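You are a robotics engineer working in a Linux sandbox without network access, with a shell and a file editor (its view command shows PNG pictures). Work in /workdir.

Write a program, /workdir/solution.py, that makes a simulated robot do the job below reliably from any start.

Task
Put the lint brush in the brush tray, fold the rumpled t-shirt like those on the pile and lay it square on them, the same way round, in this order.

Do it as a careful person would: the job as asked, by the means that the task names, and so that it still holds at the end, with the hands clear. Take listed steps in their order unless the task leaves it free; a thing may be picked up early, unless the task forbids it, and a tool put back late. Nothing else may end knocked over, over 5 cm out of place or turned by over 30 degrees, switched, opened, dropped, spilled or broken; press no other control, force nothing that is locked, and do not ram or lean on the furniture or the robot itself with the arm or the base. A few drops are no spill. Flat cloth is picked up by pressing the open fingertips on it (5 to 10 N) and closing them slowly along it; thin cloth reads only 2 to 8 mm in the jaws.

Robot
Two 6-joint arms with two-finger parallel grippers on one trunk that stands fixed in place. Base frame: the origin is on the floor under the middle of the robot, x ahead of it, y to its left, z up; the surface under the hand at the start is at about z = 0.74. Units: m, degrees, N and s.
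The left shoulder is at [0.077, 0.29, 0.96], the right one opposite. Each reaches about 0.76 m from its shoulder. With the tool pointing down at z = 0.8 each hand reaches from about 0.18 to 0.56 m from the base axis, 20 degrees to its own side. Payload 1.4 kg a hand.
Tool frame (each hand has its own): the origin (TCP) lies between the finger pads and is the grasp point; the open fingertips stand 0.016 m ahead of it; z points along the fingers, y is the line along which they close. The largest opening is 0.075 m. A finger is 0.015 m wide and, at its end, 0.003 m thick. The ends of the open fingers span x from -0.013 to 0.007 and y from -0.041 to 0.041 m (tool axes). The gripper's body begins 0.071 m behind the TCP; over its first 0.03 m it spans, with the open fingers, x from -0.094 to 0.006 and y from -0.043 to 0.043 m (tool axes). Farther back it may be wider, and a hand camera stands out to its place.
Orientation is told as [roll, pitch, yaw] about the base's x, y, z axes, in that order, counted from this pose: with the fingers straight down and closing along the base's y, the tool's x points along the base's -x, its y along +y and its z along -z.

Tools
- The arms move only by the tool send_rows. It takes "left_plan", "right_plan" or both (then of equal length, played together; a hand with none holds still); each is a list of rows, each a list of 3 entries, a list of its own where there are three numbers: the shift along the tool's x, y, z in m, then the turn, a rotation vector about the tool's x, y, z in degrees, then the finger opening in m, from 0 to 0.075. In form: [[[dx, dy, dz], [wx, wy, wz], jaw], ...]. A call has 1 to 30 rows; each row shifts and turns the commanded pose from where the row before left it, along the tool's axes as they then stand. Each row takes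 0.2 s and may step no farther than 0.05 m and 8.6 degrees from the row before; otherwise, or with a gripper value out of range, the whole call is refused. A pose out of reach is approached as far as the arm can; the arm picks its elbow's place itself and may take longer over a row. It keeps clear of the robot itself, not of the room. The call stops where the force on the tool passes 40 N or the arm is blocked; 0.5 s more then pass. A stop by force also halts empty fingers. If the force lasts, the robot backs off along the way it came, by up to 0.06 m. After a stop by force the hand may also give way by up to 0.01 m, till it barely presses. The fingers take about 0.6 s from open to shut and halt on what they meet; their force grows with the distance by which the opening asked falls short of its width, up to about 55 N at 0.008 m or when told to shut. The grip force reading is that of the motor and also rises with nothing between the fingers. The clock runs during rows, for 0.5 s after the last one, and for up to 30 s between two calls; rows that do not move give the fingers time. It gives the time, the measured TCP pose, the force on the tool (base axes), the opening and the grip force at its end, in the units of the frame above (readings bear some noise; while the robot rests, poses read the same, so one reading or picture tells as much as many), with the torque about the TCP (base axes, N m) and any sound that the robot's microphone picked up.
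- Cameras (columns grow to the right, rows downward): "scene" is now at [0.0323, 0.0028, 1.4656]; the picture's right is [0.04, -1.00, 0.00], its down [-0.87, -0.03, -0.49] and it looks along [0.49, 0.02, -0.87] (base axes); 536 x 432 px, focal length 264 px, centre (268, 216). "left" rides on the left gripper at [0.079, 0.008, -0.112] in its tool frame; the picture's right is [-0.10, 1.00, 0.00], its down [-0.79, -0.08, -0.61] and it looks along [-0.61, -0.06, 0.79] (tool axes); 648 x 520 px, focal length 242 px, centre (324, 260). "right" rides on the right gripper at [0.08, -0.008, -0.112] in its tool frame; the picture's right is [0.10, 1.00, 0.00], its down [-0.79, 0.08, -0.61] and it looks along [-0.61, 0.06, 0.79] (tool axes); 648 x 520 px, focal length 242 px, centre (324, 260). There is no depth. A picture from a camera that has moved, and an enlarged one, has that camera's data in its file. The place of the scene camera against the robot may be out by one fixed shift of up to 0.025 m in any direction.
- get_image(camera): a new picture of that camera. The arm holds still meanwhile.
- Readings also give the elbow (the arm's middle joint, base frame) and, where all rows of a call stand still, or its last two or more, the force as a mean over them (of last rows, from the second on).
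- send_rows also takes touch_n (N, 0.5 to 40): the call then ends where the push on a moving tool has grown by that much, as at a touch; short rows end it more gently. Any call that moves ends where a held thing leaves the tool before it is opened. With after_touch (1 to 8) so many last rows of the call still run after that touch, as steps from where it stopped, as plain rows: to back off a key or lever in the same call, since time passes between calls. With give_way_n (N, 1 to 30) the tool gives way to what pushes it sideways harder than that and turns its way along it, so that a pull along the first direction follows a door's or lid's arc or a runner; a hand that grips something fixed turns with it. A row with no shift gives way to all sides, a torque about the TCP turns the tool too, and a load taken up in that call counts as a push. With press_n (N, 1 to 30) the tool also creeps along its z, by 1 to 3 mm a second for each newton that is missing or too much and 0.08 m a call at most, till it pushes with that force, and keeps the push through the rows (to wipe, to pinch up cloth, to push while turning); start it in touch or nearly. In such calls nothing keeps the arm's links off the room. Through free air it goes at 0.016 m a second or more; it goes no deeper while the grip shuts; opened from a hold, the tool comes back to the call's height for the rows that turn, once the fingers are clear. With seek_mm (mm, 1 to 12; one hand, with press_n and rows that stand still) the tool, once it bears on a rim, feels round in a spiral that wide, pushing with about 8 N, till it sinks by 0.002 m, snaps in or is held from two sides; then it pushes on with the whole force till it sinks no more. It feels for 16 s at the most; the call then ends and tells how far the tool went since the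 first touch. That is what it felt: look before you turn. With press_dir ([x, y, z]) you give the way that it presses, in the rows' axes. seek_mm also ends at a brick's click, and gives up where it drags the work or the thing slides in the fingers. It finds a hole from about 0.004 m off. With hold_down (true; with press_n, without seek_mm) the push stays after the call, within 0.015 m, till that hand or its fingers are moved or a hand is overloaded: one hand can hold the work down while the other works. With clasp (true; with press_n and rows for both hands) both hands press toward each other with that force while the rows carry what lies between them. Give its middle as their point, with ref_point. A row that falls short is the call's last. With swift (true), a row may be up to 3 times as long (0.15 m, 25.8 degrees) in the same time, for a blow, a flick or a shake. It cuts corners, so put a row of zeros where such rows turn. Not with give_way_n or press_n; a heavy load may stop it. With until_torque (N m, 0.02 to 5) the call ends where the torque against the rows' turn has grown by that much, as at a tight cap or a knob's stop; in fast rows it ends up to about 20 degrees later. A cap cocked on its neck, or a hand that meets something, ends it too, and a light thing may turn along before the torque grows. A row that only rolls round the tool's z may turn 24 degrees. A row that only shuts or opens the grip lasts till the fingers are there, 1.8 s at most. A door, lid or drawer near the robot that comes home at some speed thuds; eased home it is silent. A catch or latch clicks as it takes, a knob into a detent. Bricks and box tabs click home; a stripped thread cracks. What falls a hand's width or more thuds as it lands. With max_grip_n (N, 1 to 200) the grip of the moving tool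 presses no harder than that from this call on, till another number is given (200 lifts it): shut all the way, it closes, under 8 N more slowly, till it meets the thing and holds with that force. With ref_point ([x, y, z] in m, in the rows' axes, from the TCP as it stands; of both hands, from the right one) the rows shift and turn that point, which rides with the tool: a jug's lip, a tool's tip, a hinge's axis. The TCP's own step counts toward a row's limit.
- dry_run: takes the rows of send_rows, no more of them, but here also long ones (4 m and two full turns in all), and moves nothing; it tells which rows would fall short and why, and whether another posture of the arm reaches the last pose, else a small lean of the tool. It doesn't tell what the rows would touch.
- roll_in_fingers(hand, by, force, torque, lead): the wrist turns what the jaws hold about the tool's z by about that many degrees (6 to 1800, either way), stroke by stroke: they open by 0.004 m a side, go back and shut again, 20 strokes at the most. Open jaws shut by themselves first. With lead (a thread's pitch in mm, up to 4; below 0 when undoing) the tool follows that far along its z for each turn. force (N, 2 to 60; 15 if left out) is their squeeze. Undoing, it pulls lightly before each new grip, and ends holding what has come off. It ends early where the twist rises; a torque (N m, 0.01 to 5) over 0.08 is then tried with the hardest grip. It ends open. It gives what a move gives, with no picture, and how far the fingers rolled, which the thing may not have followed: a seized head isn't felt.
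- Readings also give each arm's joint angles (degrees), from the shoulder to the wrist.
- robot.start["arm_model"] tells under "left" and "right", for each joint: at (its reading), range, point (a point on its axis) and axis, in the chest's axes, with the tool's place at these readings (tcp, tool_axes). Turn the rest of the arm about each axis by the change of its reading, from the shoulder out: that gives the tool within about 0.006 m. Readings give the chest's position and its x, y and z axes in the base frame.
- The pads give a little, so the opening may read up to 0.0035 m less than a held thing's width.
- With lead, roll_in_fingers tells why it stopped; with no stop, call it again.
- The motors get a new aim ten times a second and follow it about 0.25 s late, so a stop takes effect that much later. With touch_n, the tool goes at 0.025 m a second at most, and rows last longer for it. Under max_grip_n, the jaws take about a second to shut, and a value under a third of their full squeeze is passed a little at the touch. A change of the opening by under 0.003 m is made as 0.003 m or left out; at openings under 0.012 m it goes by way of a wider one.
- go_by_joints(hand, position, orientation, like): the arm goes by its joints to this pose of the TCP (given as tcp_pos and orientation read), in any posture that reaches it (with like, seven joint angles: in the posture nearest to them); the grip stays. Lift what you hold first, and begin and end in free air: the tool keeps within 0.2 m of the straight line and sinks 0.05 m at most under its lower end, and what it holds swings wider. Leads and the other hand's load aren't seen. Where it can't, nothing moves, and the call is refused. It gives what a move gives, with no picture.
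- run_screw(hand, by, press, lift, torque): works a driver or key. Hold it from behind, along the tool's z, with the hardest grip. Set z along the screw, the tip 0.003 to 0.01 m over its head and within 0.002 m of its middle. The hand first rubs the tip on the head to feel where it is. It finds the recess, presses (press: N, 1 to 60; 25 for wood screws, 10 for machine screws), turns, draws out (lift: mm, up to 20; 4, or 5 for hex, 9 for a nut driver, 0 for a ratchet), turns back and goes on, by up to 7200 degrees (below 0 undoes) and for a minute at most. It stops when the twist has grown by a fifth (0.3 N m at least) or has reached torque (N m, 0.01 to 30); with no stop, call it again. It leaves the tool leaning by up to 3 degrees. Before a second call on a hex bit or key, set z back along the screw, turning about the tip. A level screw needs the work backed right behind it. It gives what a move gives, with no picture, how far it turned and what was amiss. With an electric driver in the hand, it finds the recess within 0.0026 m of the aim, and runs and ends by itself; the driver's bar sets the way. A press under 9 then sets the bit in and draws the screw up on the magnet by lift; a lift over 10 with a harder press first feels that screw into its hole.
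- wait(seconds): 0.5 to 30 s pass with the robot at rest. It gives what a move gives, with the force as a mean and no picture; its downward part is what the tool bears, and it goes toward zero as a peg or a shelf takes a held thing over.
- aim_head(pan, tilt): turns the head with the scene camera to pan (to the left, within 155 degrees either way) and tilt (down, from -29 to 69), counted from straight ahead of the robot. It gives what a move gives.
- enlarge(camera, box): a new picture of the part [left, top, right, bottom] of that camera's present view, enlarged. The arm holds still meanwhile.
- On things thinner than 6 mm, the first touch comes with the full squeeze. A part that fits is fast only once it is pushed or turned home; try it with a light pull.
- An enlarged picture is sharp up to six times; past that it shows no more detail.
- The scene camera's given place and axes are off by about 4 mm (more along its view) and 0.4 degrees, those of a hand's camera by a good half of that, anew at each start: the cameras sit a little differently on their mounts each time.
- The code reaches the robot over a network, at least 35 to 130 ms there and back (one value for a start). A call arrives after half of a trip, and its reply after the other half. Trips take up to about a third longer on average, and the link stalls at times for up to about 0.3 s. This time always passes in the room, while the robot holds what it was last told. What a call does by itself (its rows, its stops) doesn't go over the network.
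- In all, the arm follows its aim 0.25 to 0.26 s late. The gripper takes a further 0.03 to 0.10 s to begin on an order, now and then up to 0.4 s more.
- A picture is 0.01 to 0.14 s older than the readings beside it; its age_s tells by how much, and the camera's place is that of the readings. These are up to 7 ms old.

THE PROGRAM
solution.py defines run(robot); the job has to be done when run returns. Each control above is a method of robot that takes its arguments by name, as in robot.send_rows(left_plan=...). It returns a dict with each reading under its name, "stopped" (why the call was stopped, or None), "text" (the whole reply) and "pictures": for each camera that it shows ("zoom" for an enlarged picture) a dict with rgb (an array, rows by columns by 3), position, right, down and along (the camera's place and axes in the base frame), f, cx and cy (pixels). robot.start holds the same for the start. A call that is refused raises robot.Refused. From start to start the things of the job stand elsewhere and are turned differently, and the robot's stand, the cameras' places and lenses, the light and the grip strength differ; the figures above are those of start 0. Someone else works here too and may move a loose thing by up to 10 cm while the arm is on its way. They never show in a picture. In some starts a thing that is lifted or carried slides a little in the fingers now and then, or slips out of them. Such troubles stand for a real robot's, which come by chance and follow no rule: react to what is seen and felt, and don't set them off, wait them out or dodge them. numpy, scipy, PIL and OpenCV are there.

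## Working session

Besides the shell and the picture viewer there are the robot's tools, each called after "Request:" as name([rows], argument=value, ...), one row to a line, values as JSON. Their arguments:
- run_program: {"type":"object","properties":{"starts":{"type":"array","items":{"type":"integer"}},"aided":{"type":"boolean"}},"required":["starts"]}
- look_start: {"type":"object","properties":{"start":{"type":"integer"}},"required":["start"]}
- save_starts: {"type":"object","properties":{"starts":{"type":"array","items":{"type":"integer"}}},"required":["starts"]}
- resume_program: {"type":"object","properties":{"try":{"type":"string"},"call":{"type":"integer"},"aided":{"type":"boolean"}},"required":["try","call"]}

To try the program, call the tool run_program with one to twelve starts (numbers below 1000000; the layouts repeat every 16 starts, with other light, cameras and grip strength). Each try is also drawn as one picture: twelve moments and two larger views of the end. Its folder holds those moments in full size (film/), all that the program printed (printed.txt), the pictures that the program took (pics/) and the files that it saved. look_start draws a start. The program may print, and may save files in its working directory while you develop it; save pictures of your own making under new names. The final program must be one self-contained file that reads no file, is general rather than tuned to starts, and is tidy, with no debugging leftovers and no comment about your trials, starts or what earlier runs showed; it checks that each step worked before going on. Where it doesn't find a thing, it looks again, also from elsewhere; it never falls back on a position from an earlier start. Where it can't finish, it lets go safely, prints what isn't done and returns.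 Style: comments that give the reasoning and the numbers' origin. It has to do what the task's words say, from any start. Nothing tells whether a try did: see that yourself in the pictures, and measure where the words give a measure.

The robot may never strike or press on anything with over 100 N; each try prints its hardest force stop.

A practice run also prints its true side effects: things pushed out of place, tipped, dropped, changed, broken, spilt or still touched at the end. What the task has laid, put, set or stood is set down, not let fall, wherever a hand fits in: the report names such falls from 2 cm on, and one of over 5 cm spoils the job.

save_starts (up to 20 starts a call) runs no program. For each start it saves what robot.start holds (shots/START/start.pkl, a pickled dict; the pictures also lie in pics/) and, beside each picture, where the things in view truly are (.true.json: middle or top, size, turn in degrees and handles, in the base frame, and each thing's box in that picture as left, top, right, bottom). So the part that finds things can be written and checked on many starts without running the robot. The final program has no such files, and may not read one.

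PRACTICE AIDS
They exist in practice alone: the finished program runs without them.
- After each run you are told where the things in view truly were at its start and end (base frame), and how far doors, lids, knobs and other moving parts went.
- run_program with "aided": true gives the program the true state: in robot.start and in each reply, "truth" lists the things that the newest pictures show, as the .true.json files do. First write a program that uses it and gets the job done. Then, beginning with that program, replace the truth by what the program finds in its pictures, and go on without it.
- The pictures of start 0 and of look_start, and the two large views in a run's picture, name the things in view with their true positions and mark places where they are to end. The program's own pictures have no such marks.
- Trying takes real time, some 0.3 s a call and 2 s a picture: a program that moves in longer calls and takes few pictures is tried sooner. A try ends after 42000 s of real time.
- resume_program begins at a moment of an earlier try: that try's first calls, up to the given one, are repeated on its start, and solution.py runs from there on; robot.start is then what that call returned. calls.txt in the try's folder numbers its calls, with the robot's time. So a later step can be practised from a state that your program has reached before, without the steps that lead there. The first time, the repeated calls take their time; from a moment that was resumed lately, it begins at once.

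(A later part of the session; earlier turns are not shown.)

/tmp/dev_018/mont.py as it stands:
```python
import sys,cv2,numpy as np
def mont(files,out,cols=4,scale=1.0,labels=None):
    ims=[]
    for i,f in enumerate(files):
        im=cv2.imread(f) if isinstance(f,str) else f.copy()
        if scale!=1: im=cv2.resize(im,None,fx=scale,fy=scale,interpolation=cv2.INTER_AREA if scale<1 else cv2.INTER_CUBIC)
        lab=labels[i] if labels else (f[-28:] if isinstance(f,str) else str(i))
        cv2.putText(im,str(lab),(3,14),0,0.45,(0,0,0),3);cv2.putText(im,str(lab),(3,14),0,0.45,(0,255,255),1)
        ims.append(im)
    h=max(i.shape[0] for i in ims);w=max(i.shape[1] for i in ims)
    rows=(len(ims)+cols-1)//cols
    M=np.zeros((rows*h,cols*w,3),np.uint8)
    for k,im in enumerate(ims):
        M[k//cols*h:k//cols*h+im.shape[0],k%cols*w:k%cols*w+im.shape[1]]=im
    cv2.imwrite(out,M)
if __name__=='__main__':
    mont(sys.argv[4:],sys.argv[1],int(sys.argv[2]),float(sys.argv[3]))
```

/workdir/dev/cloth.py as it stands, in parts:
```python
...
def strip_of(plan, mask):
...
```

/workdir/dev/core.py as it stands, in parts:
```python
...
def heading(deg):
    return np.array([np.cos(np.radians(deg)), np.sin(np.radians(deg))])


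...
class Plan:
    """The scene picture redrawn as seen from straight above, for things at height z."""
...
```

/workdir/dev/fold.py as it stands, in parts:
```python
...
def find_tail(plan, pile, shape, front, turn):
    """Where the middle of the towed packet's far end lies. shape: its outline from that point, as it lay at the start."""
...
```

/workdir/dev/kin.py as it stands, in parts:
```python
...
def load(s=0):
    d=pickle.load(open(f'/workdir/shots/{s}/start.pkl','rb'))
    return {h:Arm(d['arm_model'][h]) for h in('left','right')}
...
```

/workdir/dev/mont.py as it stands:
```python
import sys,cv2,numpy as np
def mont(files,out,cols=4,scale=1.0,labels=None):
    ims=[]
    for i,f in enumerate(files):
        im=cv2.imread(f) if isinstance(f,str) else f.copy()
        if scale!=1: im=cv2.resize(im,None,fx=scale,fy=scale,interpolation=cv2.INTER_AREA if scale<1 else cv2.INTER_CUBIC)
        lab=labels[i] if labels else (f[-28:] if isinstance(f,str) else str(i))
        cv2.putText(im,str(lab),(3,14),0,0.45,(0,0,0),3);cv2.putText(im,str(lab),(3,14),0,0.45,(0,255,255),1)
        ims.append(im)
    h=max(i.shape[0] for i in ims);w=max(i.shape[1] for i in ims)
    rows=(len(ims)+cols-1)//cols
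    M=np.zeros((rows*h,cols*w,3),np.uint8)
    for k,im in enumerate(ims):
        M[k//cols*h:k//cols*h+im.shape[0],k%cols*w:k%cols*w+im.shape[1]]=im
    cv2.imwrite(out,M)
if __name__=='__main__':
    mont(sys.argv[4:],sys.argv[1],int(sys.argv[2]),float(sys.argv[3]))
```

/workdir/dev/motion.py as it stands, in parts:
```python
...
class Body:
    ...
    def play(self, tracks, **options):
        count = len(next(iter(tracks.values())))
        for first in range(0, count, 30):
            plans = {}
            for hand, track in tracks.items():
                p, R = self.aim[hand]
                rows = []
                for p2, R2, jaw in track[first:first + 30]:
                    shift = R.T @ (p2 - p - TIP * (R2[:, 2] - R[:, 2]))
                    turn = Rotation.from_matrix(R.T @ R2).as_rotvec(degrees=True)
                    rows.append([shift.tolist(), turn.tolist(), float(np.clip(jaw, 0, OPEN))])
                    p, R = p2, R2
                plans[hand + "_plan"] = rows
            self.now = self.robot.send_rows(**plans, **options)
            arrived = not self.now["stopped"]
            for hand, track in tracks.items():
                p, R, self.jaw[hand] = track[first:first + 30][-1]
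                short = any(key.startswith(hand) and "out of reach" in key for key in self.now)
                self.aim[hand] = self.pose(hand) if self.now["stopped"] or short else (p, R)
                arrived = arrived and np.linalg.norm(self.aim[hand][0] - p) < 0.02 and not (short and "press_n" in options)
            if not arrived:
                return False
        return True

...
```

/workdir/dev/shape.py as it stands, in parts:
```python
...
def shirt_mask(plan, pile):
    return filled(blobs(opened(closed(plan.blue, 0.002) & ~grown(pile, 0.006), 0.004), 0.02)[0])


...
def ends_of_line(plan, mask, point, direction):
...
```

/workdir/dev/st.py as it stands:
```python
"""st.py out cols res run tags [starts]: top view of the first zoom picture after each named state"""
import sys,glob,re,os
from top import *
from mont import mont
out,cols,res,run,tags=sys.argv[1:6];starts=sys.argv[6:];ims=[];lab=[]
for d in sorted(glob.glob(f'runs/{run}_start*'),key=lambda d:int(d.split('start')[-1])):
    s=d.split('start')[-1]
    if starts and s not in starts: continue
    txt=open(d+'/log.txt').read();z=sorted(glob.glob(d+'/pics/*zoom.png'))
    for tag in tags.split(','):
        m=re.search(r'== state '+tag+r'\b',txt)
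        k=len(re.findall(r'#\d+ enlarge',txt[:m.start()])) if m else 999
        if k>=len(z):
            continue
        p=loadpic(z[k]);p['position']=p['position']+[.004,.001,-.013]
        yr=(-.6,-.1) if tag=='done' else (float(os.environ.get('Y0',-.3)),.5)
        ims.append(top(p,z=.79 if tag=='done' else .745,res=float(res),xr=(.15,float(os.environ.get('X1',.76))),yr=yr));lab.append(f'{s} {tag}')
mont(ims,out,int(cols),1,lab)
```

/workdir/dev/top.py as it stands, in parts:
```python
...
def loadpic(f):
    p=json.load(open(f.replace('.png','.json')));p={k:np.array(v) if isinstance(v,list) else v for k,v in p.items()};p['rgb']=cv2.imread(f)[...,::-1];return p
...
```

View /workdir/view/a.png

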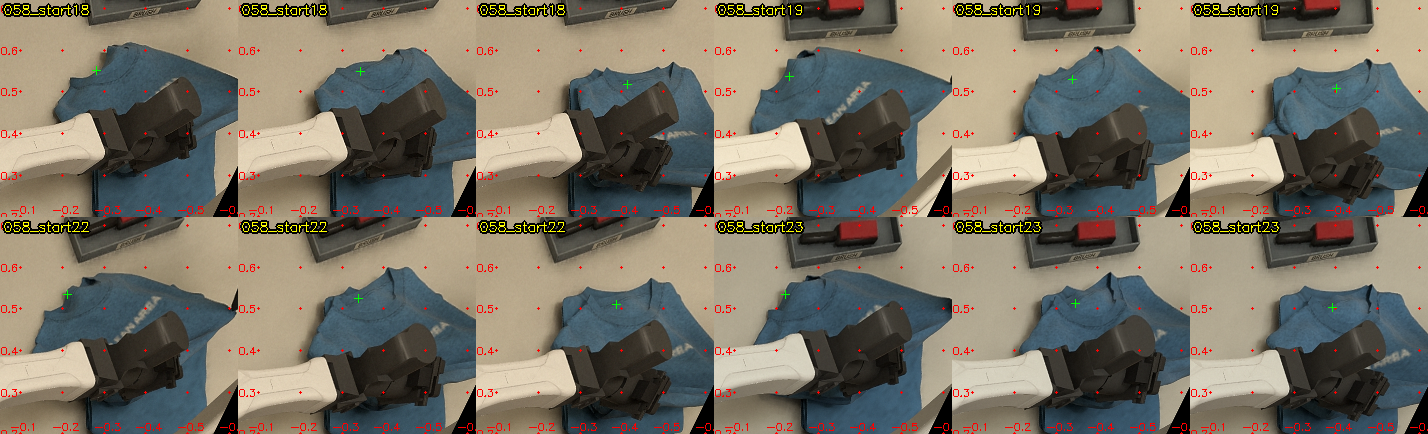

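```bash
cd /workdir; for s in 18 19 21 22 23; do echo == $s; sed -n '/state strip/,$p' runs/058_start$s/log.txt | grep -E '^(sight|pinched)' | cut -c1-70 | paste - - | awk '{$1=$1};1'; python3 -c "
import pickle,sys,numpy as np;sys.path.insert(0,'dev')
d=pickle.load(open('runs/058_start$s/state_strip.pkl','rb'));print('offset',np.median(d['shifts'],0).round(3))"; done; ls runs/058_start22/pics | tail -22 | tr '\n' ' '; cat dev/c.py
```

```text
== 18
sight left [ 0.29 -0.194] [-0.013 -0.019] 0.009 pinched left deep 0.0237 of 0.015 width 0.0036
sight right [ 0.492 -0.193] [-0.02 0.007] 0.01 pinched right deep 0.0184 of 0.015 width 0.0027
sight left [ 0.265 -0.088] [-0.015 -0.015] 0.007 pinched left deep 0.0347 of 0.02 width 0.0072
sight right [ 0.501 -0.085] [-0.036 -0.003] 0.016 pinched right deep 0.0262 of 0.02 width 0.0021
offset [-0.004  0.009]
== 19
sight left [ 0.276 -0.171] [-0.019 -0.02 ] 0.016 pinched left deep 0.0378 of 0.015 width 0.0029
sight right [ 0.498 -0.167] [-0.015 -0.012] 0.028 pinched right deep 0.0196 of 0.015 width 0.0033
sight left [ 0.273 -0.089] [-0.018 -0.02 ] 0.016 pinched left deep 0.0286 of 0.02 width 0.0075
sight right [ 0.514 -0.083] [-0.023 -0.016] 0.023 pinched right deep 0.0239 of 0.02 width 0.002
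offset [-0.005 -0.015]
== 21
sight left [ 0.273 -0.184] [ 0.007 -0.013] 0.029 pinched left deep 0.0206 of 0.015 width 0.003
sight right [ 0.476 -0.187] [-0.041 -0.011] 0.017 pinched right deep 0.0201 of 0.015 width 0.0
sight right [ 0.47 -0.183] [-0.038 -0.014] 0.028 pinched right deep 0.0266 of 0.022 width 0.0
sight right [ 0.464 -0.179] [-0.038 -0.012] 0.032 pinched right deep 0.0366 of 0.029 width 0.0026
sight left [ 0.233 -0.112] [ 0.003 -0.008] 0.026 pinched left deep 0.0404 of 0.02 width 0.0044
sight right [ 0.492 -0.113] [-0.035 -0.001] 0.014 pinched right deep 0.0257 of 0.02 width 0.003
offset [-0.011 -0.003]
== 22
sight left [ 0.285 -0.164] [-0.007 -0.022] 0.016 pinched left deep 0.0229 of 0.015 width 0.0034
sight right [ 0.496 -0.154] [-0.01 -0.008] 0.014 pinched right deep 0.0189 of 0.015 width 0.0034
sight left [ 0.271 -0.094] [-0.008 -0.017] 0.014 pinched left deep 0.0253 of 0.02 width 0.0072
sight right [ 0.51 -0.078] [-0.031 -0.015] 0.022 pinched right deep 0.0246 of 0.02 width 0.0
sight right [ 0.503 -0.075] [-0.029 -0.021] 0.042 pinched right deep 0.0323 of 0.027 width 0.0
sight right [ 0.497 -0.072] [-0.029 -0.023] 0.051 pinched right deep 0.0394 of 0.034 width 0.0015
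offset [ 0.004 -0.002]
== 23
sight left [ 0.282 -0.199] [-0.011 -0.009] 0.014 pinched left deep 0.0194 of 0.015 width 0.0035
sight right [ 0.479 -0.185] [-0.027 -0.02 ] 0.01 pinched right deep 0.0189 of 0.015 width 0.0045
sight left [ 0.258 -0.101] [-0.015 -0.008] 0.01 pinched left deep 0.0265 of 0.02 width 0.0065
sight right [ 0.492 -0.083] [-0.049 -0.023] 0.007 pinched right deep 0.0239 of 0.02 width 0.0018
sight right [ 0.486 -0.08 ] [-0.046 -0.027] 0.021 pinched right deep 0.0309 of 0.027 width 0.0
sight right [ 0.48 -0.077] [-0.05 -0.031] 0.021 pinched right deep 0.04 of 0.034 width 0.002
offset [-0.014  0.001]
206_zoom.json 206_zoom.png 207_zoom.json 207_zoom.png 210_left.json 210_left.png 222_right.json 222_right.png 233_right.json 233_right.png 245_right.json 245_right.png 256_zoom.json 256_zoom.png 258_zoom.json 258_zoom.png 260_zoom.json 260_zoom.png 267_zoom.json 267_zoom.png 268_zoom.json 268_zoom.png """c.py run height idx:l,t,r,b ... : brightened crops of a run's pictures (idx counts all its pictures)"""
import sys,glob,cv2,numpy as np
fs=sorted(glob.glob(f'/workdir/runs/{sys.argv[1]}/pics/*.png'));H=int(sys.argv[2]);rows=[[]]
for a in sys.argv[3:]:
    if a=='/': rows.append([]);continue
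    k,_,b=a.partition(':');b=[float(v) for v in b.split(',')] if b else [0,0,1,1]
    i=cv2.imread(fs[int(k)]);h,w=i.shape[:2];i=i[int(b[1]*h):int(b[3]*h),int(b[0]*w):int(b[2]*w)];s=H/i.shape[0]
    i=np.clip(255*(cv2.resize(i,None,fx=s,fy=s,interpolation=cv2.INTER_CUBIC if s>1 else cv2.INTER_AREA)/255.)**.75,0,255).astype(np.uint8)
    cv2.putText(i,fs[int(k)].split('/')[-1][:-4],(3,14),0,.45,(0,255,255),1);rows[-1].append(i)
rows=[np.hstack(r) for r in rows];W=max(r.shape[1] for r in rows)
cv2.imwrite('/workdir/view/a.png',np.vstack([np.pad(r,((0,0),(0,W-r.shape[1]),(0,0))) for r in rows]))
```

```bash
cd /workdir; sed -n '/state down1/,/state strip/p' runs/058_start21/log.txt | grep -E '^(sight|pinched|lay|far|held|turn|span)|STOP|!!' | sed -E 's/(\.[0-9]{3})[0-9]+/\1/g' | cut -c1-200; ls runs/058_start21/pics/*.png | cat -n | sed 's/runs.*pics.//; s/.png//' | awk '{printf "%d:%s ",$1-1,$2}'; X1=.84 python3 dev/st.py view/a.png 5 .003 058 down2
```

```text
lay True False {'area': 0.262, 'skew': 2.936, 'wide': 0.352, 'collar': 0.152, 'sleeve': 0.11, 'rough': 0.012, 'turned': -0.384, 'white': 89.0}
turn area 0.262 [ 0.458 -0.226] 0.013 0.177 0.666 2.552 [0.500 0.436] [ 0.542 -0.192]
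sight left [0.501 0.416] [-0.016 -0.006] 0.029
sight right [ 0.542 -0.183] [-0.012  0.005] 0.011
pinched left deep 0.022 of 0.02 width 0.003
pinched right deep 0.016 of 0.009 width 0.003
span 0.596 0.01 0.004
span 0.616 0.01 0.006
span 0.636 0.01 0.015
lay False False {'area': 0.258, 'skew': -10.053, 'wide': 0.449, 'collar': 0.141, 'sleeve': 0.093, 'rough': 0.024, 'turned': -0.031, 'white': 0.0}
far [ 0.513 -0.227] 89.9 neck 0.141 corner [0.692 0.346] [ 0.692 -0.074]
sight left [0.68  0.339] [-0.017  0.   ] 0.026
sight right [ 0.689 -0.066] [-0.012  0.009] 0.021
pinched left deep 0.002 of 0.008 width 0.002
pinched right deep 0.010 of 0.008 width 0.003
held {'left': np.float64(-0.008), 'right': np.float64(0.034)}
0:000_left 1:000_right 2:000_scene 3:002_scene 4:004_zoom 5:007_left 6:019_zoom 7:023_right 8:031_zoom 9:034_right 10:042_zoom 11:043_zoom 12:044_zoom 13:048_right 14:058_zoom 15:060_left 16:073_scene 17:080_zoom 18:083_left 19:084_right 20:102_scene 21:108_zoom 22:111_left 23:112_right 24:129_scene 25:135_zoom 26:137_left 27:138_right 28:149_zoom 29:153_zoom 30:156_left 31:169_right 32:181_right 33:191_right 34:203_zoom 35:207_zoom 36:209_zoom 37:216_zoom 38:217_zoom 39:218_zoom 40:220_left 41:231_right 42:243_zoom 43:246_zoom 44:248_zoom 45:257_zoom 46:258_zoom 
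```

View /workdir/view/a.png

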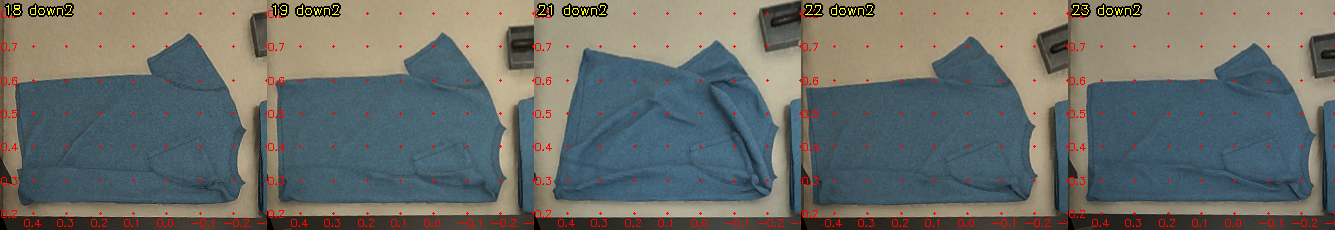

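```bash
cd /workdir; python3 dev/c.py 058_start21 300 21:0,.25,.75,1 22:.25,.2,.8,.8 24 25:0,.25,.75,1; for s in 18 19 21 22 23; do sed -n '/state down0/,/state down2/p' runs/058_start$s/log.txt | grep -E '^pinched left' | awk '{printf "%s/%s ",$4,$8}'; echo; done; sed -n '/state down1/,/state down2/p' runs/058_start21/log.txt | grep -E '^      l' | awk '{printf "%s ",$(NF-2)}'
```

```text
0.0272/0.0033 0.0397/0.0021 0.0497/0.0042 
0.0233/0.0026 0.0318/0.0037 0.0324/0.0035 
0.0263/0.003 0.0228/0.003 
0.0252/0.0027 0.0333/0.0034 0.0435/0.0038 
0.0265/0.0035 0.0264/0.0027 0.0377/0.0037 
0.0544 0.0544 0.0544 0.0544 0.0544 0.0385 0.0274 0.0118 0.003 0.003 0.003 0.003 0.003 0.003 0.003 0.003 0.003 0.0248 0.0751 
```

View /workdir/view/a.png

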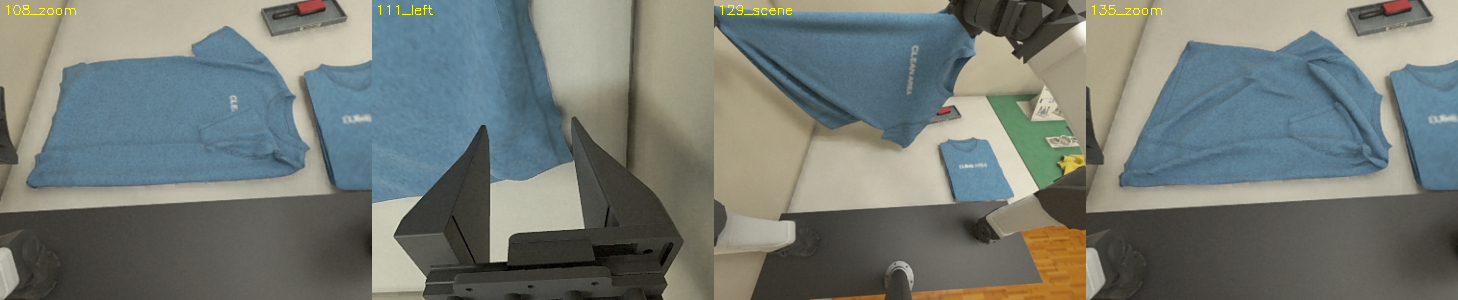

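```bash
cd /workdir; grep -m1 things runs/058_start18/log.txt | cut -c1-900; python3 - <<E
import json,glob
for t in json.load(open(glob.glob('shots/3/pics/*scene.true.json')[0])): print(t) if 'shirt' in str(t) or 'brush' in str(t) else 0
E
for s in 18 19 22 23; do grep -E '^(lay False|held|strip|top)' runs/058_start$s/log.txt | tail -4| sed -E 's/(\.[0-9]{3})[0-9]+/\1/g; s/np.float64//g' | cut -c1-150; done; grep -vE 'things|shirt' runs/058_start20/log.txt | sed -n '/^#19 /,/^#62 /p' | sed -E 's/(\.[0-9]{3})[0-9]+/\1/g; s/ real=.*[0-9]$//; s/send_rows //; s/.press_dir[^]]*\]//' | cut -c1-170 | head -90
```

```text
      things [('lint brush', [0.332, 0.304, 0.752], -35.0, 0, [0.185, 0.048, 0.025]), ('brush tray', [0.738, -0.373, 0.744], -80.0, None, [0.25, 0.1]), ('folded cle', [0.367, -0.396, 0.769], -89.0, 0, [0.286, 0.372, 0.02]), ('folded cle', [0.385, -0.403, 0.749], -91.0, 0, [0.286, 0.372, 0.02])]
lay False True {'area': 0.264, 'skew': 4.779, 'wide': 0.345, 'collar': 0.142, 'sleeve': 0.109, 'rough': 0.016, 'turned': -0.833, 'white': 0.0}
held {'left': (0.030), 'right': (0.038)}
strip 2.3 length 0.624 tips 0.050
top -0.399 end 0.207 0.044
lay False False {'area': 0.265, 'skew': 2.315, 'wide': 0.36, 'collar': 0.15, 'sleeve': 0.121, 'rough': 0.011, 'turned': -0.117, 'white': 0.0}
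held {'left': (0.043), 'right': (0.032)}
strip 1.5 length 0.626 tips 0.052
top -0.394 end 0.204 0.037
lay False False {'area': 0.256, 'skew': 4.739, 'wide': 0.349, 'collar': 0.152, 'sleeve': 0.107, 'rough': 0.012, 'turned': 1.002, 'white': 0.0}
held {'left': (0.034), 'right': (0.025)}
strip 3.3 length 0.623 tips 0.051
top -0.395 end 0.207 0.042
lay False True {'area': 0.251, 'skew': 1.388, 'wide': 0.345, 'collar': 0.118, 'sleeve': 0.102, 'rough': 0.012, 'turned': -0.0, 'white': 0.0}
held {'left': (0.039), 'right': (0.013)}
strip 1.7 length 0.626 tips 0.052
top -0.394 end 0.198 0.037
#19 {'right_plan': 1} t=27.6
      r [0.293, 0.215, 0.804] [22.4, -0.1, -5.8] F [2.8, 2.6, 1.2] w 0.058 g 0.2
#20 {'right_plan': 1} t=28.4
      r [0.293, 0.215, 0.803] [22.5, -0.1, -5.8] F [0.1, -0.5, 0.6] w 0.058 g 0.1
#21 {'right_plan': 3} t=29.7
      r [0.295, 0.222, 0.777] [22.1, 0.2, -5.9] F [-5.8, -11.6, 3.0] w 0.058 g 0.3
#22 {'right_plan': 10, 'press_n': 2, , 'max_grip_n': 35} t=32.9
      r [0.298, 0.230, 0.773] [23.6, -0.3, -5.8] F [0.3, -1.1, 5.8] w 0.032 g 29.6
#23 {'right_plan': 2} t=34.0
      r [0.293, 0.222, 0.778] [21.2, 0.9, -5.9] F [-1.6, -4.4, -4.1] w 0.032 g 29.6
#24 {'right_plan': 1} t=34.8
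      r [0.292, 0.219, 0.802] [20.4, 1.2, -6.0] F [-1.8, -3.4, -2.7] w 0.032 g 29.5
#25 enlarge {'camera': 'scene', 'box': [84, 129, 493, 328]} t=None
#26 {'right_plan': 23} t=38.8 real=37 STOP stopped in row 11 (right hand): the held thing left the tool; the commanded pose is now the measured one
      r [0.439, -0.031, 0.858] [32.0, -4.5, -48.4] F [-1.1, 0.5, -0.8] w 0.0 g 38.6
#27 {'left_plan': 1, 'right_plan': 1} t=40.3
      l [0.201, 0.329, 1.023] [0.4, -15.2, 0.0] F [0.2, 0.9, 0.1] w 0.046 g 0.0
      r [0.439, -0.031, 0.858] [32.0, -4.5, -48.4] F [-0.3, -0.4, 0.2] w 0.045 g 0.0
#28 {'right_plan': 2} t=41.3
      r [0.438, -0.033, 0.916] [31.3, -4.4, -48.4] F [-0.8, 0.2, -2.6] w 0.045 g 0.1
#29 {'left_plan': 6} t=43.2
      l [0.203, 0.330, 1.024] [0.7, -15.9, 0.5] F [2.3, -2.6, 2.0] w 0.074 g 0.1
#30 {'right_plan': 14} t=46.6
      r [0.178, -0.484, 1.003] [-0.4, -10.4, -49.9] F [2.5, -2.4, 1.5] w 0.072 g 0.0
#31 enlarge {'camera': 'scene', 'box': [84, 129, 493, 328]} t=None
brush (array([0.472, 0.050]), -5.710) (array([ 0.759, -0.345]), 77.691, 0.277, 0.139)
#32 {'right_plan': 10} t=49.4
      r [0.319, -0.100, 0.952] [-0.3, -0.8, 19.5] F [-7.0, -6.3, -2.8] w 0.072 g 0.1
#33 {'right_plan': 9} t=52.0
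      r [0.439, 0.048, 0.856] [23.8, -1.8, -5.4] F [5.3, 2.4, -0.1] w 0.072 g 0.0
#34 get_image {'camera': 'right'} t=None
pad right [0.473 0.051] -6 (array([0.487, 0.063]), -5.710, 0.125)
#35 {'right_plan': 3} t=53.5
      r [0.376, 0.039, 0.841] [21.8, 0.5, -5.6] F [0.8, -0.5, -1.2] w 0.057 g 0.0
#36 {'right_plan': 1} t=54.4
      r [0.375, 0.039, 0.844] [21.9, 0.5, -5.6] F [0.5, -1.1, -0.9] w 0.057 g 0.1
#37 {'right_plan': 3} t=55.6
      r [0.375, 0.051, 0.826] [22.8, -0.5, -5.4] F [0.3, -0.5, 2.6] w 0.057 g 0.0
#38 {'right_plan': 10, 'press_n': 2, , 'max_grip_n': 35} t=59.3
      r [0.375, 0.052, 0.795] [22.8, -0.7, -5.5] F [-3.1, -3.6, 2.8] w 0.0 g 39.4
#39 {'right_plan': 2} t=60.4
      r [0.368, 0.046, 0.814] [21.2, 0.9, -5.4] F [-2.7, -3.0, -1.9] w 0.0 g 38.7
#40 {'left_plan': 1, 'right_plan': 1} t=62.4
      l [0.202, 0.331, 1.023] [0.5, -15.6, 0.2] F [0.6, -1.5, 0.4] w 0.044 g 0.1
      r [0.369, 0.049, 0.817] [21.3, 0.7, -5.3] F [-0.7, -0.7, -1.9] w 0.045 g 0.1
#41 {'right_plan': 3} t=63.6
      r [0.372, 0.049, 0.925] [21.1, 0.9, -5.3] F [-1.3, -0.7, -3.7] w 0.045 g 0.1
#42 {'left_plan': 6} t=65.5
      l [0.202, 0.330, 1.023] [0.6, -15.6, 0.3] F [2.6, -2.2, 4.3] w 0.075 g 0.1
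#43 {'right_plan': 16} t=69.3
      r [0.181, -0.484, 1.011] [-0.3, -10.6, -50.0] F [4.5, -2.7, 2.7] w 0.075 g 0.0
#44 enlarge {'camera': 'scene', 'box': [84, 129, 493, 328]} t=None
brush (array([0.472 , 0.050]), -4.763) (array([ 0.759, -0.346]), 77.735, 0.277, 0.139)
#45 {'right_plan': 10} t=72.1
      r [0.321, -0.104, 0.962] [-0.2, -0.7, 19.4] F [-5.8, -4.7, -3.0] w 0.075 g 0.0
#46 {'right_plan': 9} t=74.6
      r [0.436, 0.045, 0.866] [23.8, -1.8, -4.4] F [-2.3, -1.9, -1.0] w 0.075 g 0.0
#47 get_image {'camera': 'right'} t=None
pad right [0.473 0.05 ] -5 (array([0.480, 0.064]), -6.340, 0.136)
#48 {'right_plan': 3} t=76.0
      r [0.369, 0.039, 0.852] [21.7, 0.3, -6.0] F [8.7, 4.6, -0.3] w 0.058 g 0.0
#49 {'right_plan': 1} t=76.8
      r [0.369, 0.040, 0.850] [22.0, 0.0, -5.9] F [4.6, 2.0, 0.6] w 0.058 g 0.0
#50 {'right_plan': 3} t=78.1
      r [0.372, 0.052, 0.824] [22.5, -0.5, -6.0] F [-6.2, -4.0, 1.4] w 0.058 g 0.1
#51 {'right_plan': 10, 'press_n': 2, , 'max_grip_n': 35} t=81.7
      r [0.374, 0.054, 0.795] [22.8, -0.9, -6.1] F [1.2, 0.7, 2.1] w 0.0 g 22.9
#52 {'right_plan': 2} t=82.8
      r [0.367, 0.049, 0.814] [21.3, 0.7, -6.0] F [-1.4, -2.2, -3.6] w 0.0 g 23.4
#53 {'left_plan': 1, 'right_plan': 1} t=84.9
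      l [0.201, 0.329, 1.022] [0.5, -15.7, 0.1] F [0.9, 2.0, 2.5] w 0.044 g 0.1
      r [0.367, 0.051, 0.816] [21.2, 0.6, -6.2] F [2.8, 1.0, -2.3] w 0.045 g 0.1
#54 {'right_plan': 3} t=86.3
      r [0.368, 0.050, 0.922] [21.1, 0.7, -6.2] F [-4.3, -2.9, -3.4] w 0.045 g 0.1
#55 {'left_plan': 6} t=88.2
      l [0.202, 0.331, 1.025] [0.6, -15.8, 0.1] F [1.8, -0.4, 1.5] w 0.074 g 0.0
#56 {'right_plan': 16} t=92.0
      r [0.179, -0.482, 1.011] [-0.6, -10.7, -49.8] F [3.8, -3.4, 3.0] w 0.073 g 0.0
#57 enlarge {'camera': 'scene', 'box': [84, 129, 493, 328]} t=None
brush (array([0.471, 0.050]), -5.194) (array([ 0.759, -0.345]), 77.691, 0.277, 0.139)
#58 {'right_plan': 10} t=94.8
      r [0.317, -0.105, 0.965] [-0.6, -1.0, 19.5] F [-6.8, -5.5, -3.6] w 0.073 g 0.1
#59 {'right_plan': 9} t=97.4
      r [0.436, 0.046, 0.875] [24.5, -2.5, -5.2] F [-1.3, -2.3, 1.3] w 0.073 g 0.0
#60 get_image {'camera': 'right'} t=None
pad right [0.472 0.051] -5 (array([0.477, 0.064]), -6.340, 0.139)
#61 {'right_plan': 3} t=98.8
      r [0.368, 0.040, 0.853] [21.5, 0.4, -6.1] F [9.3, 5.3, -0.8] w 0.058 g 0.1
#62 {'right_plan': 1} t=99.6
```

```bash
cd /workdir; ls runs/058_start20/pics/*.png | cat -n | sed 's/runs.*pics.//; s/.png//' | awk '{printf "%d:%s ",$1-1,$2}' | cut -c1-220; echo; grep -E '^(pad|brush)|things' runs/058_start20/log.txt | head -9 | sed -E 's/(\.[0-9]{3})[0-9]+/\1/g' | cut -c1-140; python3 dev/c.py 058_start20 300 7 9:.2,.1,.6,.9 10; python3 - <<E
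import json,glob
d=json.load(open(glob.glob('shots/3/pics/*scene.true.json')[0]));print(str(d)[:900])
E
```

```text
0:000_left 1:000_right 2:000_scene 3:002_scene 4:004_zoom 5:006_left 6:018_zoom 7:022_right 8:030_zoom 9:038_zoom 10:042_right 11:054_zoom 12:058_right 13:071_zoom 14:075_right 15:087_zoom 16:091_right 17:103_zoom 18:106

      things [('lint brush', [0.328, 0.245, 0.752], -20.0, 0, [0.185, 0.048, 0.025]), ('brush tray', [0.735, -0.345, 0.744], -103.0, None, [
brush (array([0.339, 0.245]), -21.161) (array([ 0.759, -0.345]), 77.630, 0.277, 0.139)
pad left [0.339 0.246] -21 (array([0.365, 0.227 ]), -19.653, 0.094)
      things [('lint brush', [0.328, 0.21, 0.752], -6.0, 0, [0.185, 0.048, 0.025]), ('brush tray', [0.735, -0.345, 0.744], -103.0, None, [0.
brush (array([0.338, 0.208]), -5.710) (array([ 0.759, -0.345 ]), 77.735, 0.277, 0.139)
pad right [0.338 0.209] -6 (array([0.375, 0.223 ]), -6.009, 0.096)
      things [('lint brush', [0.325, 0.211, 0.778], -5.0, 4, [0.185, 0.048, 0.025]), ('brush tray', [0.735, -0.345, 0.744], -103.0, None, [0
      things [('lint brush', [0.447, 0.049, 0.761], -6.0, 171, [0.185, 0.048, 0.025]), ('brush tray', [0.735, -0.345, 0.744], -103.0, None, 
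brush (array([0.472, 0.050]), -5.710) (array([ 0.759, -0.345]), 77.691, 0.277, 0.139)
{'time_s': 0.0, 'things': [{'name': 'lint brush', 'centre': [0.41, 0.292, 0.752], 'size': [0.185, 0.048, 0.025], 'yaw': 5.0, 'tilt': 0, 'foot_top_z': [0.74, 0.765], 'box': [195, 183, 212, 226]}, {'name': 'cleanroom t-shirt', 'centre': [0.451, -0.041, 0.754], 'corners': [[0.212, 0.164, 0.742], [0.196, -0.188, 0.774], [0.568, -0.246, 0.744], [0.594, 0.231, 0.747]], 'top_z': 0.792, 'own_corners': [[0.212, 0.164, 0.742], [0.201, -0.19, 0.764], [0.577, -0.237, 0.743], [0.594, 0.231, 0.747]], 'lies_open': 0.44, 'neck': [0.597, -0.049, 0.77], 'box': [223, 163, 344, 271]}, {'name': 'folded cleanroom t-shirt', 'centre': [0.367, -0.396, 0.769], 'size': [0.286, 0.372, 0.02], 'yaw': -89.0, 'tilt': 0, 'foot_top_z': [0.76, 0.779], 'box': [348, 185, 443, 282]}, {'name': 'folded cleanroom t-shirt', 'centre': [0.385, -0.403, 0.749], 'size': [0.286, 0.372, 0.02], 'yaw': -91.0, 'tilt': 0, 'foot_top_z': [0.
```

View /workdir/view/a.png

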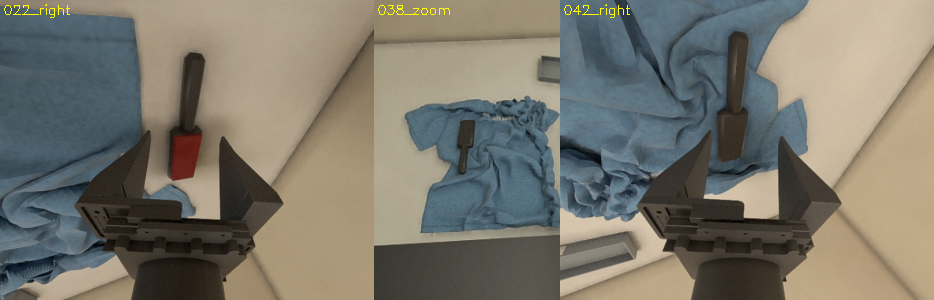

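```bash
cd /workdir; cat > dev/bs.py <<'E'
"""bs.py pattern... : where the brush ended in the tray's frame"""
import sys,glob,re,numpy as np
for pat in sys.argv[1:]:
  for d in sorted(glob.glob('/workdir/runs/'+pat),key=lambda d:(d.split('_start')[0],int(d.split('start')[-1]))):
    try: t=open(d+'/log.txt').read()
    except: continue
    t=t.split('== state brush')[0];T=[eval(x) for x in re.findall(r'things (.*)',t)]
    T=[x for x in T if x and x[0][0]=='lint brush' and x[1][0]=='brush tray']
    if not T or '\nbrush' not in t: continue
    b0,t0=T[0][:2];b,tr=T[-1][:2];a=np.radians(tr[2]);u=np.array([np.cos(a),np.sin(a)]);r=np.subtract(b[1],tr[1])[:2]
    w=[m for m in re.findall(r"'press_n'.*\n.* w (\S+)",t)];F=[m[:40] for m in re.findall(r'STOP stopped in row \d+ (.*)',t)]
    print(d.split('/')[-1],'b0',b0[1][:2],int(b0[2]),'tray',tr[1][:2],int(tr[2]),'moved' if np.linalg.norm(np.subtract(t0[1],tr[1]))>.006 else '','| al %.3f ac %.3f z %.3f tilt %d dyaw %d'%(r@u,r@[-u[1],u[0]],b[1][2],b[3],(b[2]-tr[2]+90)%180-90),*[x[:5] for x in w],*F)
E
python3 dev/bs.py '05[2468]*'; python3 - <<E
import json,glob
for s in range(16):
    d=json.load(open(glob.glob(f'shots/{s}/pics/*scene.true.json')[0]))['things'];print([(t['centre'][:2] if 'centre' in t else t['top'][:2],int(t['yaw'])) for t in d if 'brush' in t['name']],end=' ')
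print([ (t['name'],t.get('centre') or t.get('top')) for t in d if 'shirt' not in t['name']])
E
```

```text
054_start6 b0 [0.502, 0.333] 4 tray [0.709, -0.352] -70  | al -0.021 ac 0.009 z 0.756 tilt 0 dyaw -1 0.021 0.024
054_start7 b0 [0.441, 0.303] -21 tray [0.677, -0.358] -80  | al -0.022 ac -0.003 z 0.756 tilt 0 dyaw -5 0.021 0.024
054_start8 b0 [0.351, 0.264] -6 tray [0.75, -0.281] -85  | al -0.012 ac -0.013 z 0.756 tilt 0 dyaw -2 0.034 0.023
054_start9 b0 [0.404, 0.315] -45 tray [0.696, -0.401] -85  | al 0.004 ac 0.026 z 0.756 tilt 0 dyaw -6 0.021 0.024
054_start10 b0 [0.452, 0.317] 6 tray [0.727, -0.36] -94  | al -0.007 ac 0.002 z 0.756 tilt 0 dyaw -4 0.021 0.024
054_start11 b0 [0.47, 0.322] 12 tray [0.718, -0.359] -103  | al 0.002 ac -0.005 z 0.756 tilt 0 dyaw -3 0.0 0.021 0.024
056_start12 b0 [0.38, 0.317] -44 tray [0.698, -0.361] -61  | al -0.005 ac 0.001 z 0.756 tilt 0 dyaw 0 0.021 0.023
056_start13 b0 [0.43, 0.331] 23 tray [0.697, -0.381] -69  | al -0.003 ac 0.008 z 0.756 tilt 0 dyaw -6 0.021 0.024
056_start14 b0 [0.354, 0.29] 6 tray [0.738, -0.311] -97  | al -0.030 ac 0.001 z 0.768 tilt 90 dyaw -5 0.021 0.032 (right hand): the held thing left the to
056_start15 b0 [0.346, 0.245] -34 tray [0.72, -0.345] -89  | al -0.017 ac 0.004 z 0.756 tilt 0 dyaw -3 0.021 0.024
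056_start16 b0 [0.439, 0.333] -24 tray [0.725, -0.392] -59  | al -0.000 ac 0.004 z 0.756 tilt 0 dyaw 1 0.021 0.023 0.024 (right hand): the held thing left the to
056_start17 b0 [0.401, 0.337] -8 tray [0.686, -0.323] -90  | al -0.011 ac 0.009 z 0.756 tilt 0 dyaw -3 0.021 0.023
058_start18 b0 [0.332, 0.304] -35 tray [0.737, -0.373] -80  | al 0.004 ac 0.000 z 0.756 tilt 0 dyaw -3 0.021 0.024
058_start19 b0 [0.41, 0.292] 5 tray [0.685, -0.365] -86  | al -0.037 ac 0.003 z 0.767 tilt 6 dyaw 6 0.021 0.033
058_start20 b0 [0.328, 0.245] -20 tray [0.735, -0.345] -103  | al -0.319 ac -0.371 z 0.760 tilt 173 dyaw -83 0.021 0.032 0.0 0.0 0.0 0.0 0.0 0.0 (right hand): the held thing left the to
058_start21 b0 [0.399, 0.276] 18 tray [0.751, -0.31] -78  | al -0.010 ac 0.021 z 0.756 tilt 0 dyaw 2 0.021 0.024
058_start22 b0 [0.502, 0.333] 4 tray [0.71, -0.352] -71  | al -0.012 ac 0.004 z 0.756 tilt 0 dyaw 2 0.021 0.024
058_start23 b0 [0.441, 0.303] -21 tray [0.677, -0.358] -80  | al -0.013 ac -0.005 z 0.756 tilt 0 dyaw -5 0.021 0.024
[([0.439, 0.333], -24), ([0.726, -0.392], -59)] [([0.401, 0.337], -8), ([0.686, -0.323], -90)] [([0.332, 0.304], -35), ([0.738, -0.373], -80)] [([0.41, 0.292], 5)] [([0.328, 0.245], -20)] [([0.399, 0.276], 18)] [([0.502, 0.333], 4), ([0.71, -0.353], -71)] [([0.441, 0.303], -21), ([0.677, -0.358], -80), ([0.677, -0.358], -80)] [([0.351, 0.264], -6), ([0.753, -0.282], -85)] [([0.404, 0.315], -45), ([0.696, -0.401], -85)] [([0.452, 0.317], 6), ([0.73, -0.36], -95)] [([0.47, 0.322], 12)] [([0.38, 0.317], -44), ([0.699, -0.361], -61)] [([0.43, 0.331], 23), ([0.697, -0.382], -69)] [([0.354, 0.29], 6)] [([0.346, 0.245], -34)] [('lint brush', [0.346, 0.245, 0.752])]
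```

```bash
cd /workdir; cat /tmp/ft.py; cat /tmp/simQ.py | head -40
```

```text
import sys,glob,re,pickle,time;sys.path.insert(0,'/workdir/dev')
from fold import *
from top import loadpic
def P(f,z,area=WORK):
    p=loadpic(f);p['position']=p['position']+[.004,.001,-.013];return Plan(p,z,area)
for r,turns in (('055_start4',{3:-47,4:-67}),('056_start12',{1:-54,2:-68}),('056_start15',{1:-54,2:-68}),('057_start12',{1:-54,2:-68})):
    d='/workdir/runs/'+r;t=open(d+'/log.txt').read();m=re.search('^packet ',t,re.M);st=pickle.load(open(d+'/state_done.pkl','rb'));pile=st['pile'];off=np.median(st['shifts'],axis=0)
    k0=len(re.findall(r'#\d+ enlarge',t[:m.start()]));z=sorted(glob.glob(d+'/pics/*zoom.png'));N=[eval(n) for n in re.findall(r'neck (\[.*?\])',t[m.start():])];n0=eval(re.findall(r'neck (\[.*?\])',t[:m.start()])[-1])
    plan=P(z[k0-1],.752);mask=shirt_mask(plan,pile.mask);edge,near,far,axis,across=strip_of(plan,mask);neck=ends_of_line(plan,mask,(near[0]+far[0])/2,axis)[1];shape=(edge-neck)@np.c_[across,axis]
    print(r,'off',off.round(3),'start',(neck+off-n0[:2]).round(3),end=' ')
    for k,turn in turns.items():
        seg=t[m.start():].split('enlarge')[k];front=np.mean([eval(re.findall('  '+h+r' (\[.*?\])',seg)[-1])[:2] for h in 'lr'],axis=0)-off;t0=time.time()
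        tail=find_tail(P(z[k0+k],.758,(.3,.8,-.62,.1)),pile,shape,front,turn);print(turn,tail is not None and (tail+off-N[k][:2]).round(3),round(time.time()-t0,1),end=' ')
    print()
import sys;sys.path.insert(0,'/workdir/dev')
from sim import *
from fold import *
import fold
STRIP=[(.235,.445),(.505,.445),(.495,-.2),(.455,-.23),(.44,-.215),(.37,-.205),(.3,-.215),(.292,-.23),(.245,-.215)]
PACK=[(.228,.18),(.29,.21),(.44,.21),(.51,.18),(.51,-.145),(.228,-.145)]
seq=[.165,.445]
fold.hem_end=lambda *a:seq.pop(0)
fold.find_tail=lambda pl,p,sh,front,turn:front+.29*heading(turn+90+14)
if len(sys.argv)>1:
    mv=Pair.move
    def move(s,stops,step,*a):
        for st in stops:
            mv(s,[st],step if not isinstance(step,list) else .03)
            print(np.round(st[0],3),round(st[1],3),*[(h[0],np.round(q[1]).tolist(),round(float(q[0]),3),b.aim[h][1][:,2].round(2).tolist()) for h in HANDS for q in [b.reach[h].solve(b.aim[h][0]-TIP*b.aim[h][1][:,2],b.aim[h][1])]])
    Pair.move=move
stage("turn",lambda b,p:turn_over(b,p,b.look()),UP1)
stage("collar",fold_collar,STRIP);stage("stack",stack,PACK);print(f.now['clock'])
```

```bash
cd /workdir; cat > /tmp/ft.py <<'E'
import sys,glob,re,pickle,time;sys.path.insert(0,'/workdir/dev')
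from fold import *
from top import loadpic
def P(f,z,area=WORK):
    p=loadpic(f);p['position']=p['position']+[.004,.001,-.013];return Plan(p,z,area)
for d in sorted(glob.glob('/workdir/runs/'+sys.argv[1])):
    t=open(d+'/log.txt').read();m=re.search('^packet ',t,re.M)
    if not m: continue
    st=pickle.load(open(d+'/state_packet.pkl','rb'));pile=st['pile'];off=np.median(st['shifts'],axis=0);rx=r'neck (\[[^]]*,[^]]*\])'
    k0=len(re.findall(r'#\d+ enlarge',t[:m.start()]));z=sorted(glob.glob(d+'/pics/*zoom.png'));N=[eval(n) for n in re.findall(rx,t[m.start():])];n0=eval(re.findall(rx,t[:m.start()])[-1])
    plan=P(z[k0-1],.752);mask=shirt_mask(plan,pile.mask);edge,near,far,axis,across=strip_of(plan,mask);neck=ends_of_line(plan,mask,(near[0]+far[0])/2,axis)[1];shape=(edge-neck)@np.c_[across,axis]
    d0=(neck-n0[:2])@np.c_[across,axis];print(d[-11:],'off',off.round(3),'start',d0.round(3),end=' ')
    for k,turn in {0:-48,1:-68,2:-86}.items():
        seg=t[m.start():].split('enlarge')[k];front=np.mean([eval(re.findall('  '+h+r' (\[.*?\])',seg)[-1])[:2] for h in 'lr'],axis=0)-off;t0=time.time()
        tail=find_tail(P(z[k0+k],.758,(.3,.8,-.62,.1)),pile,shape,front,turn);print(turn,tail is not None and ((tail-N[k][:2])@np.c_[heading(turn),heading(turn+90)]-d0).round(3),end=' ')
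    print()
E
python3 /tmp/ft.py '058*'
```

```text
058_start18 off [-0.006  0.008] start [-0.022 -0.004] -48 [-0.011  0.01 ] -68 [0.062 0.032] -86 False 
058_start19 off [-0.006 -0.015] start [-0.015  0.012] -48 [-0.025 -0.006] -68 [0.025 0.029] -86 False 
058_start21 off [-0.011 -0.007] start [-0.016  0.068] -48 [-0.028 -0.025] -68 [-0.017 -0.021] -86 False 
058_start22 off [ 0.001 -0.002] start [-0.037  0.008] -48 [-0.003 -0.015] -68 [0.033 0.022] -86 False 
058_start23 off [-0.014  0.   ] start [-0.013  0.   ] -48 [-0.019 -0.007] -68 [-0.038  0.056] -86 False 
```

```bash
cd /workdir; for s in 18 22 23; do sed -n '/state down0/,/state down2/p' runs/058_start$s/log.txt | grep -E '^(turn|sight right|pinched right|lay True)' | sed -E "s/(\.[0-9]{3})[0-9]+/\1/g; s/'area.*'wide'/wide/; s/, 'sleeve.*//" | tr '\n' ';'; echo; done;  X1=.8 Y0=-.28 python3 dev/st.py view/a.png 4 .0025 058 down1,down2 22 23
```

```text
turn area 0.255 [ 0.416 -0.22 ] 0.01 0.194 0.656 -3.406 [0.552 0.432] [ 0.504 -0.202];sight right [ 0.505 -0.193] [-0.006  0.014] 0.012;pinched right deep 0.015 of 0.009 width 0.002;lay True False {wide: 0.365, 'collar': 0.157;turn area 0.274 [ 0.476 -0.232] 0.012 0.172 0.687 2.742 [0.510 0.456] [ 0.556 -0.192];sight right [ 0.556 -0.183] [-0.011  0.012] 0.009;pinched right deep 0.016 of 0.009 width 0.003;
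turn area 0.251 [ 0.396 -0.228] 0.016 0.19 0.662 -4.406 [0.536 0.422] [ 0.482 -0.198];sight right [ 0.483 -0.189] [ 0.004 -0.006] 0.028;pinched right deep 0.017 of 0.009 width 0.002;lay True False {wide: 0.344, 'collar': 0.161;turn area 0.258 [ 0.478 -0.208] 0.013 0.158 0.67 5.075 [0.477 0.468] [ 0.556 -0.162];sight right [ 0.555 -0.153] [ 0.005 -0.002] 0.013;pinched right deep 0.017 of 0.009 width 0.003;
turn area 0.255 [ 0.416 -0.214] 0.01 0.198 0.654 -3.251 [0.556 0.436 ] [ 0.504 -0.196];sight right [ 0.505 -0.187] [-0.015  0.001] 0.01;pinched right deep 0.016 of 0.009 width 0.002;lay True False {wide: 0.374, 'collar': 0.151;turn area 0.267 [ 0.466 -0.236] 0.013 0.163 0.684 0.628 [0.530 0.446] [ 0.546 -0.196];sight right [ 0.546 -0.187] [-0.022 -0.007] 0.022;pinched right deep 0.017 of 0.009 width 0.004;
```

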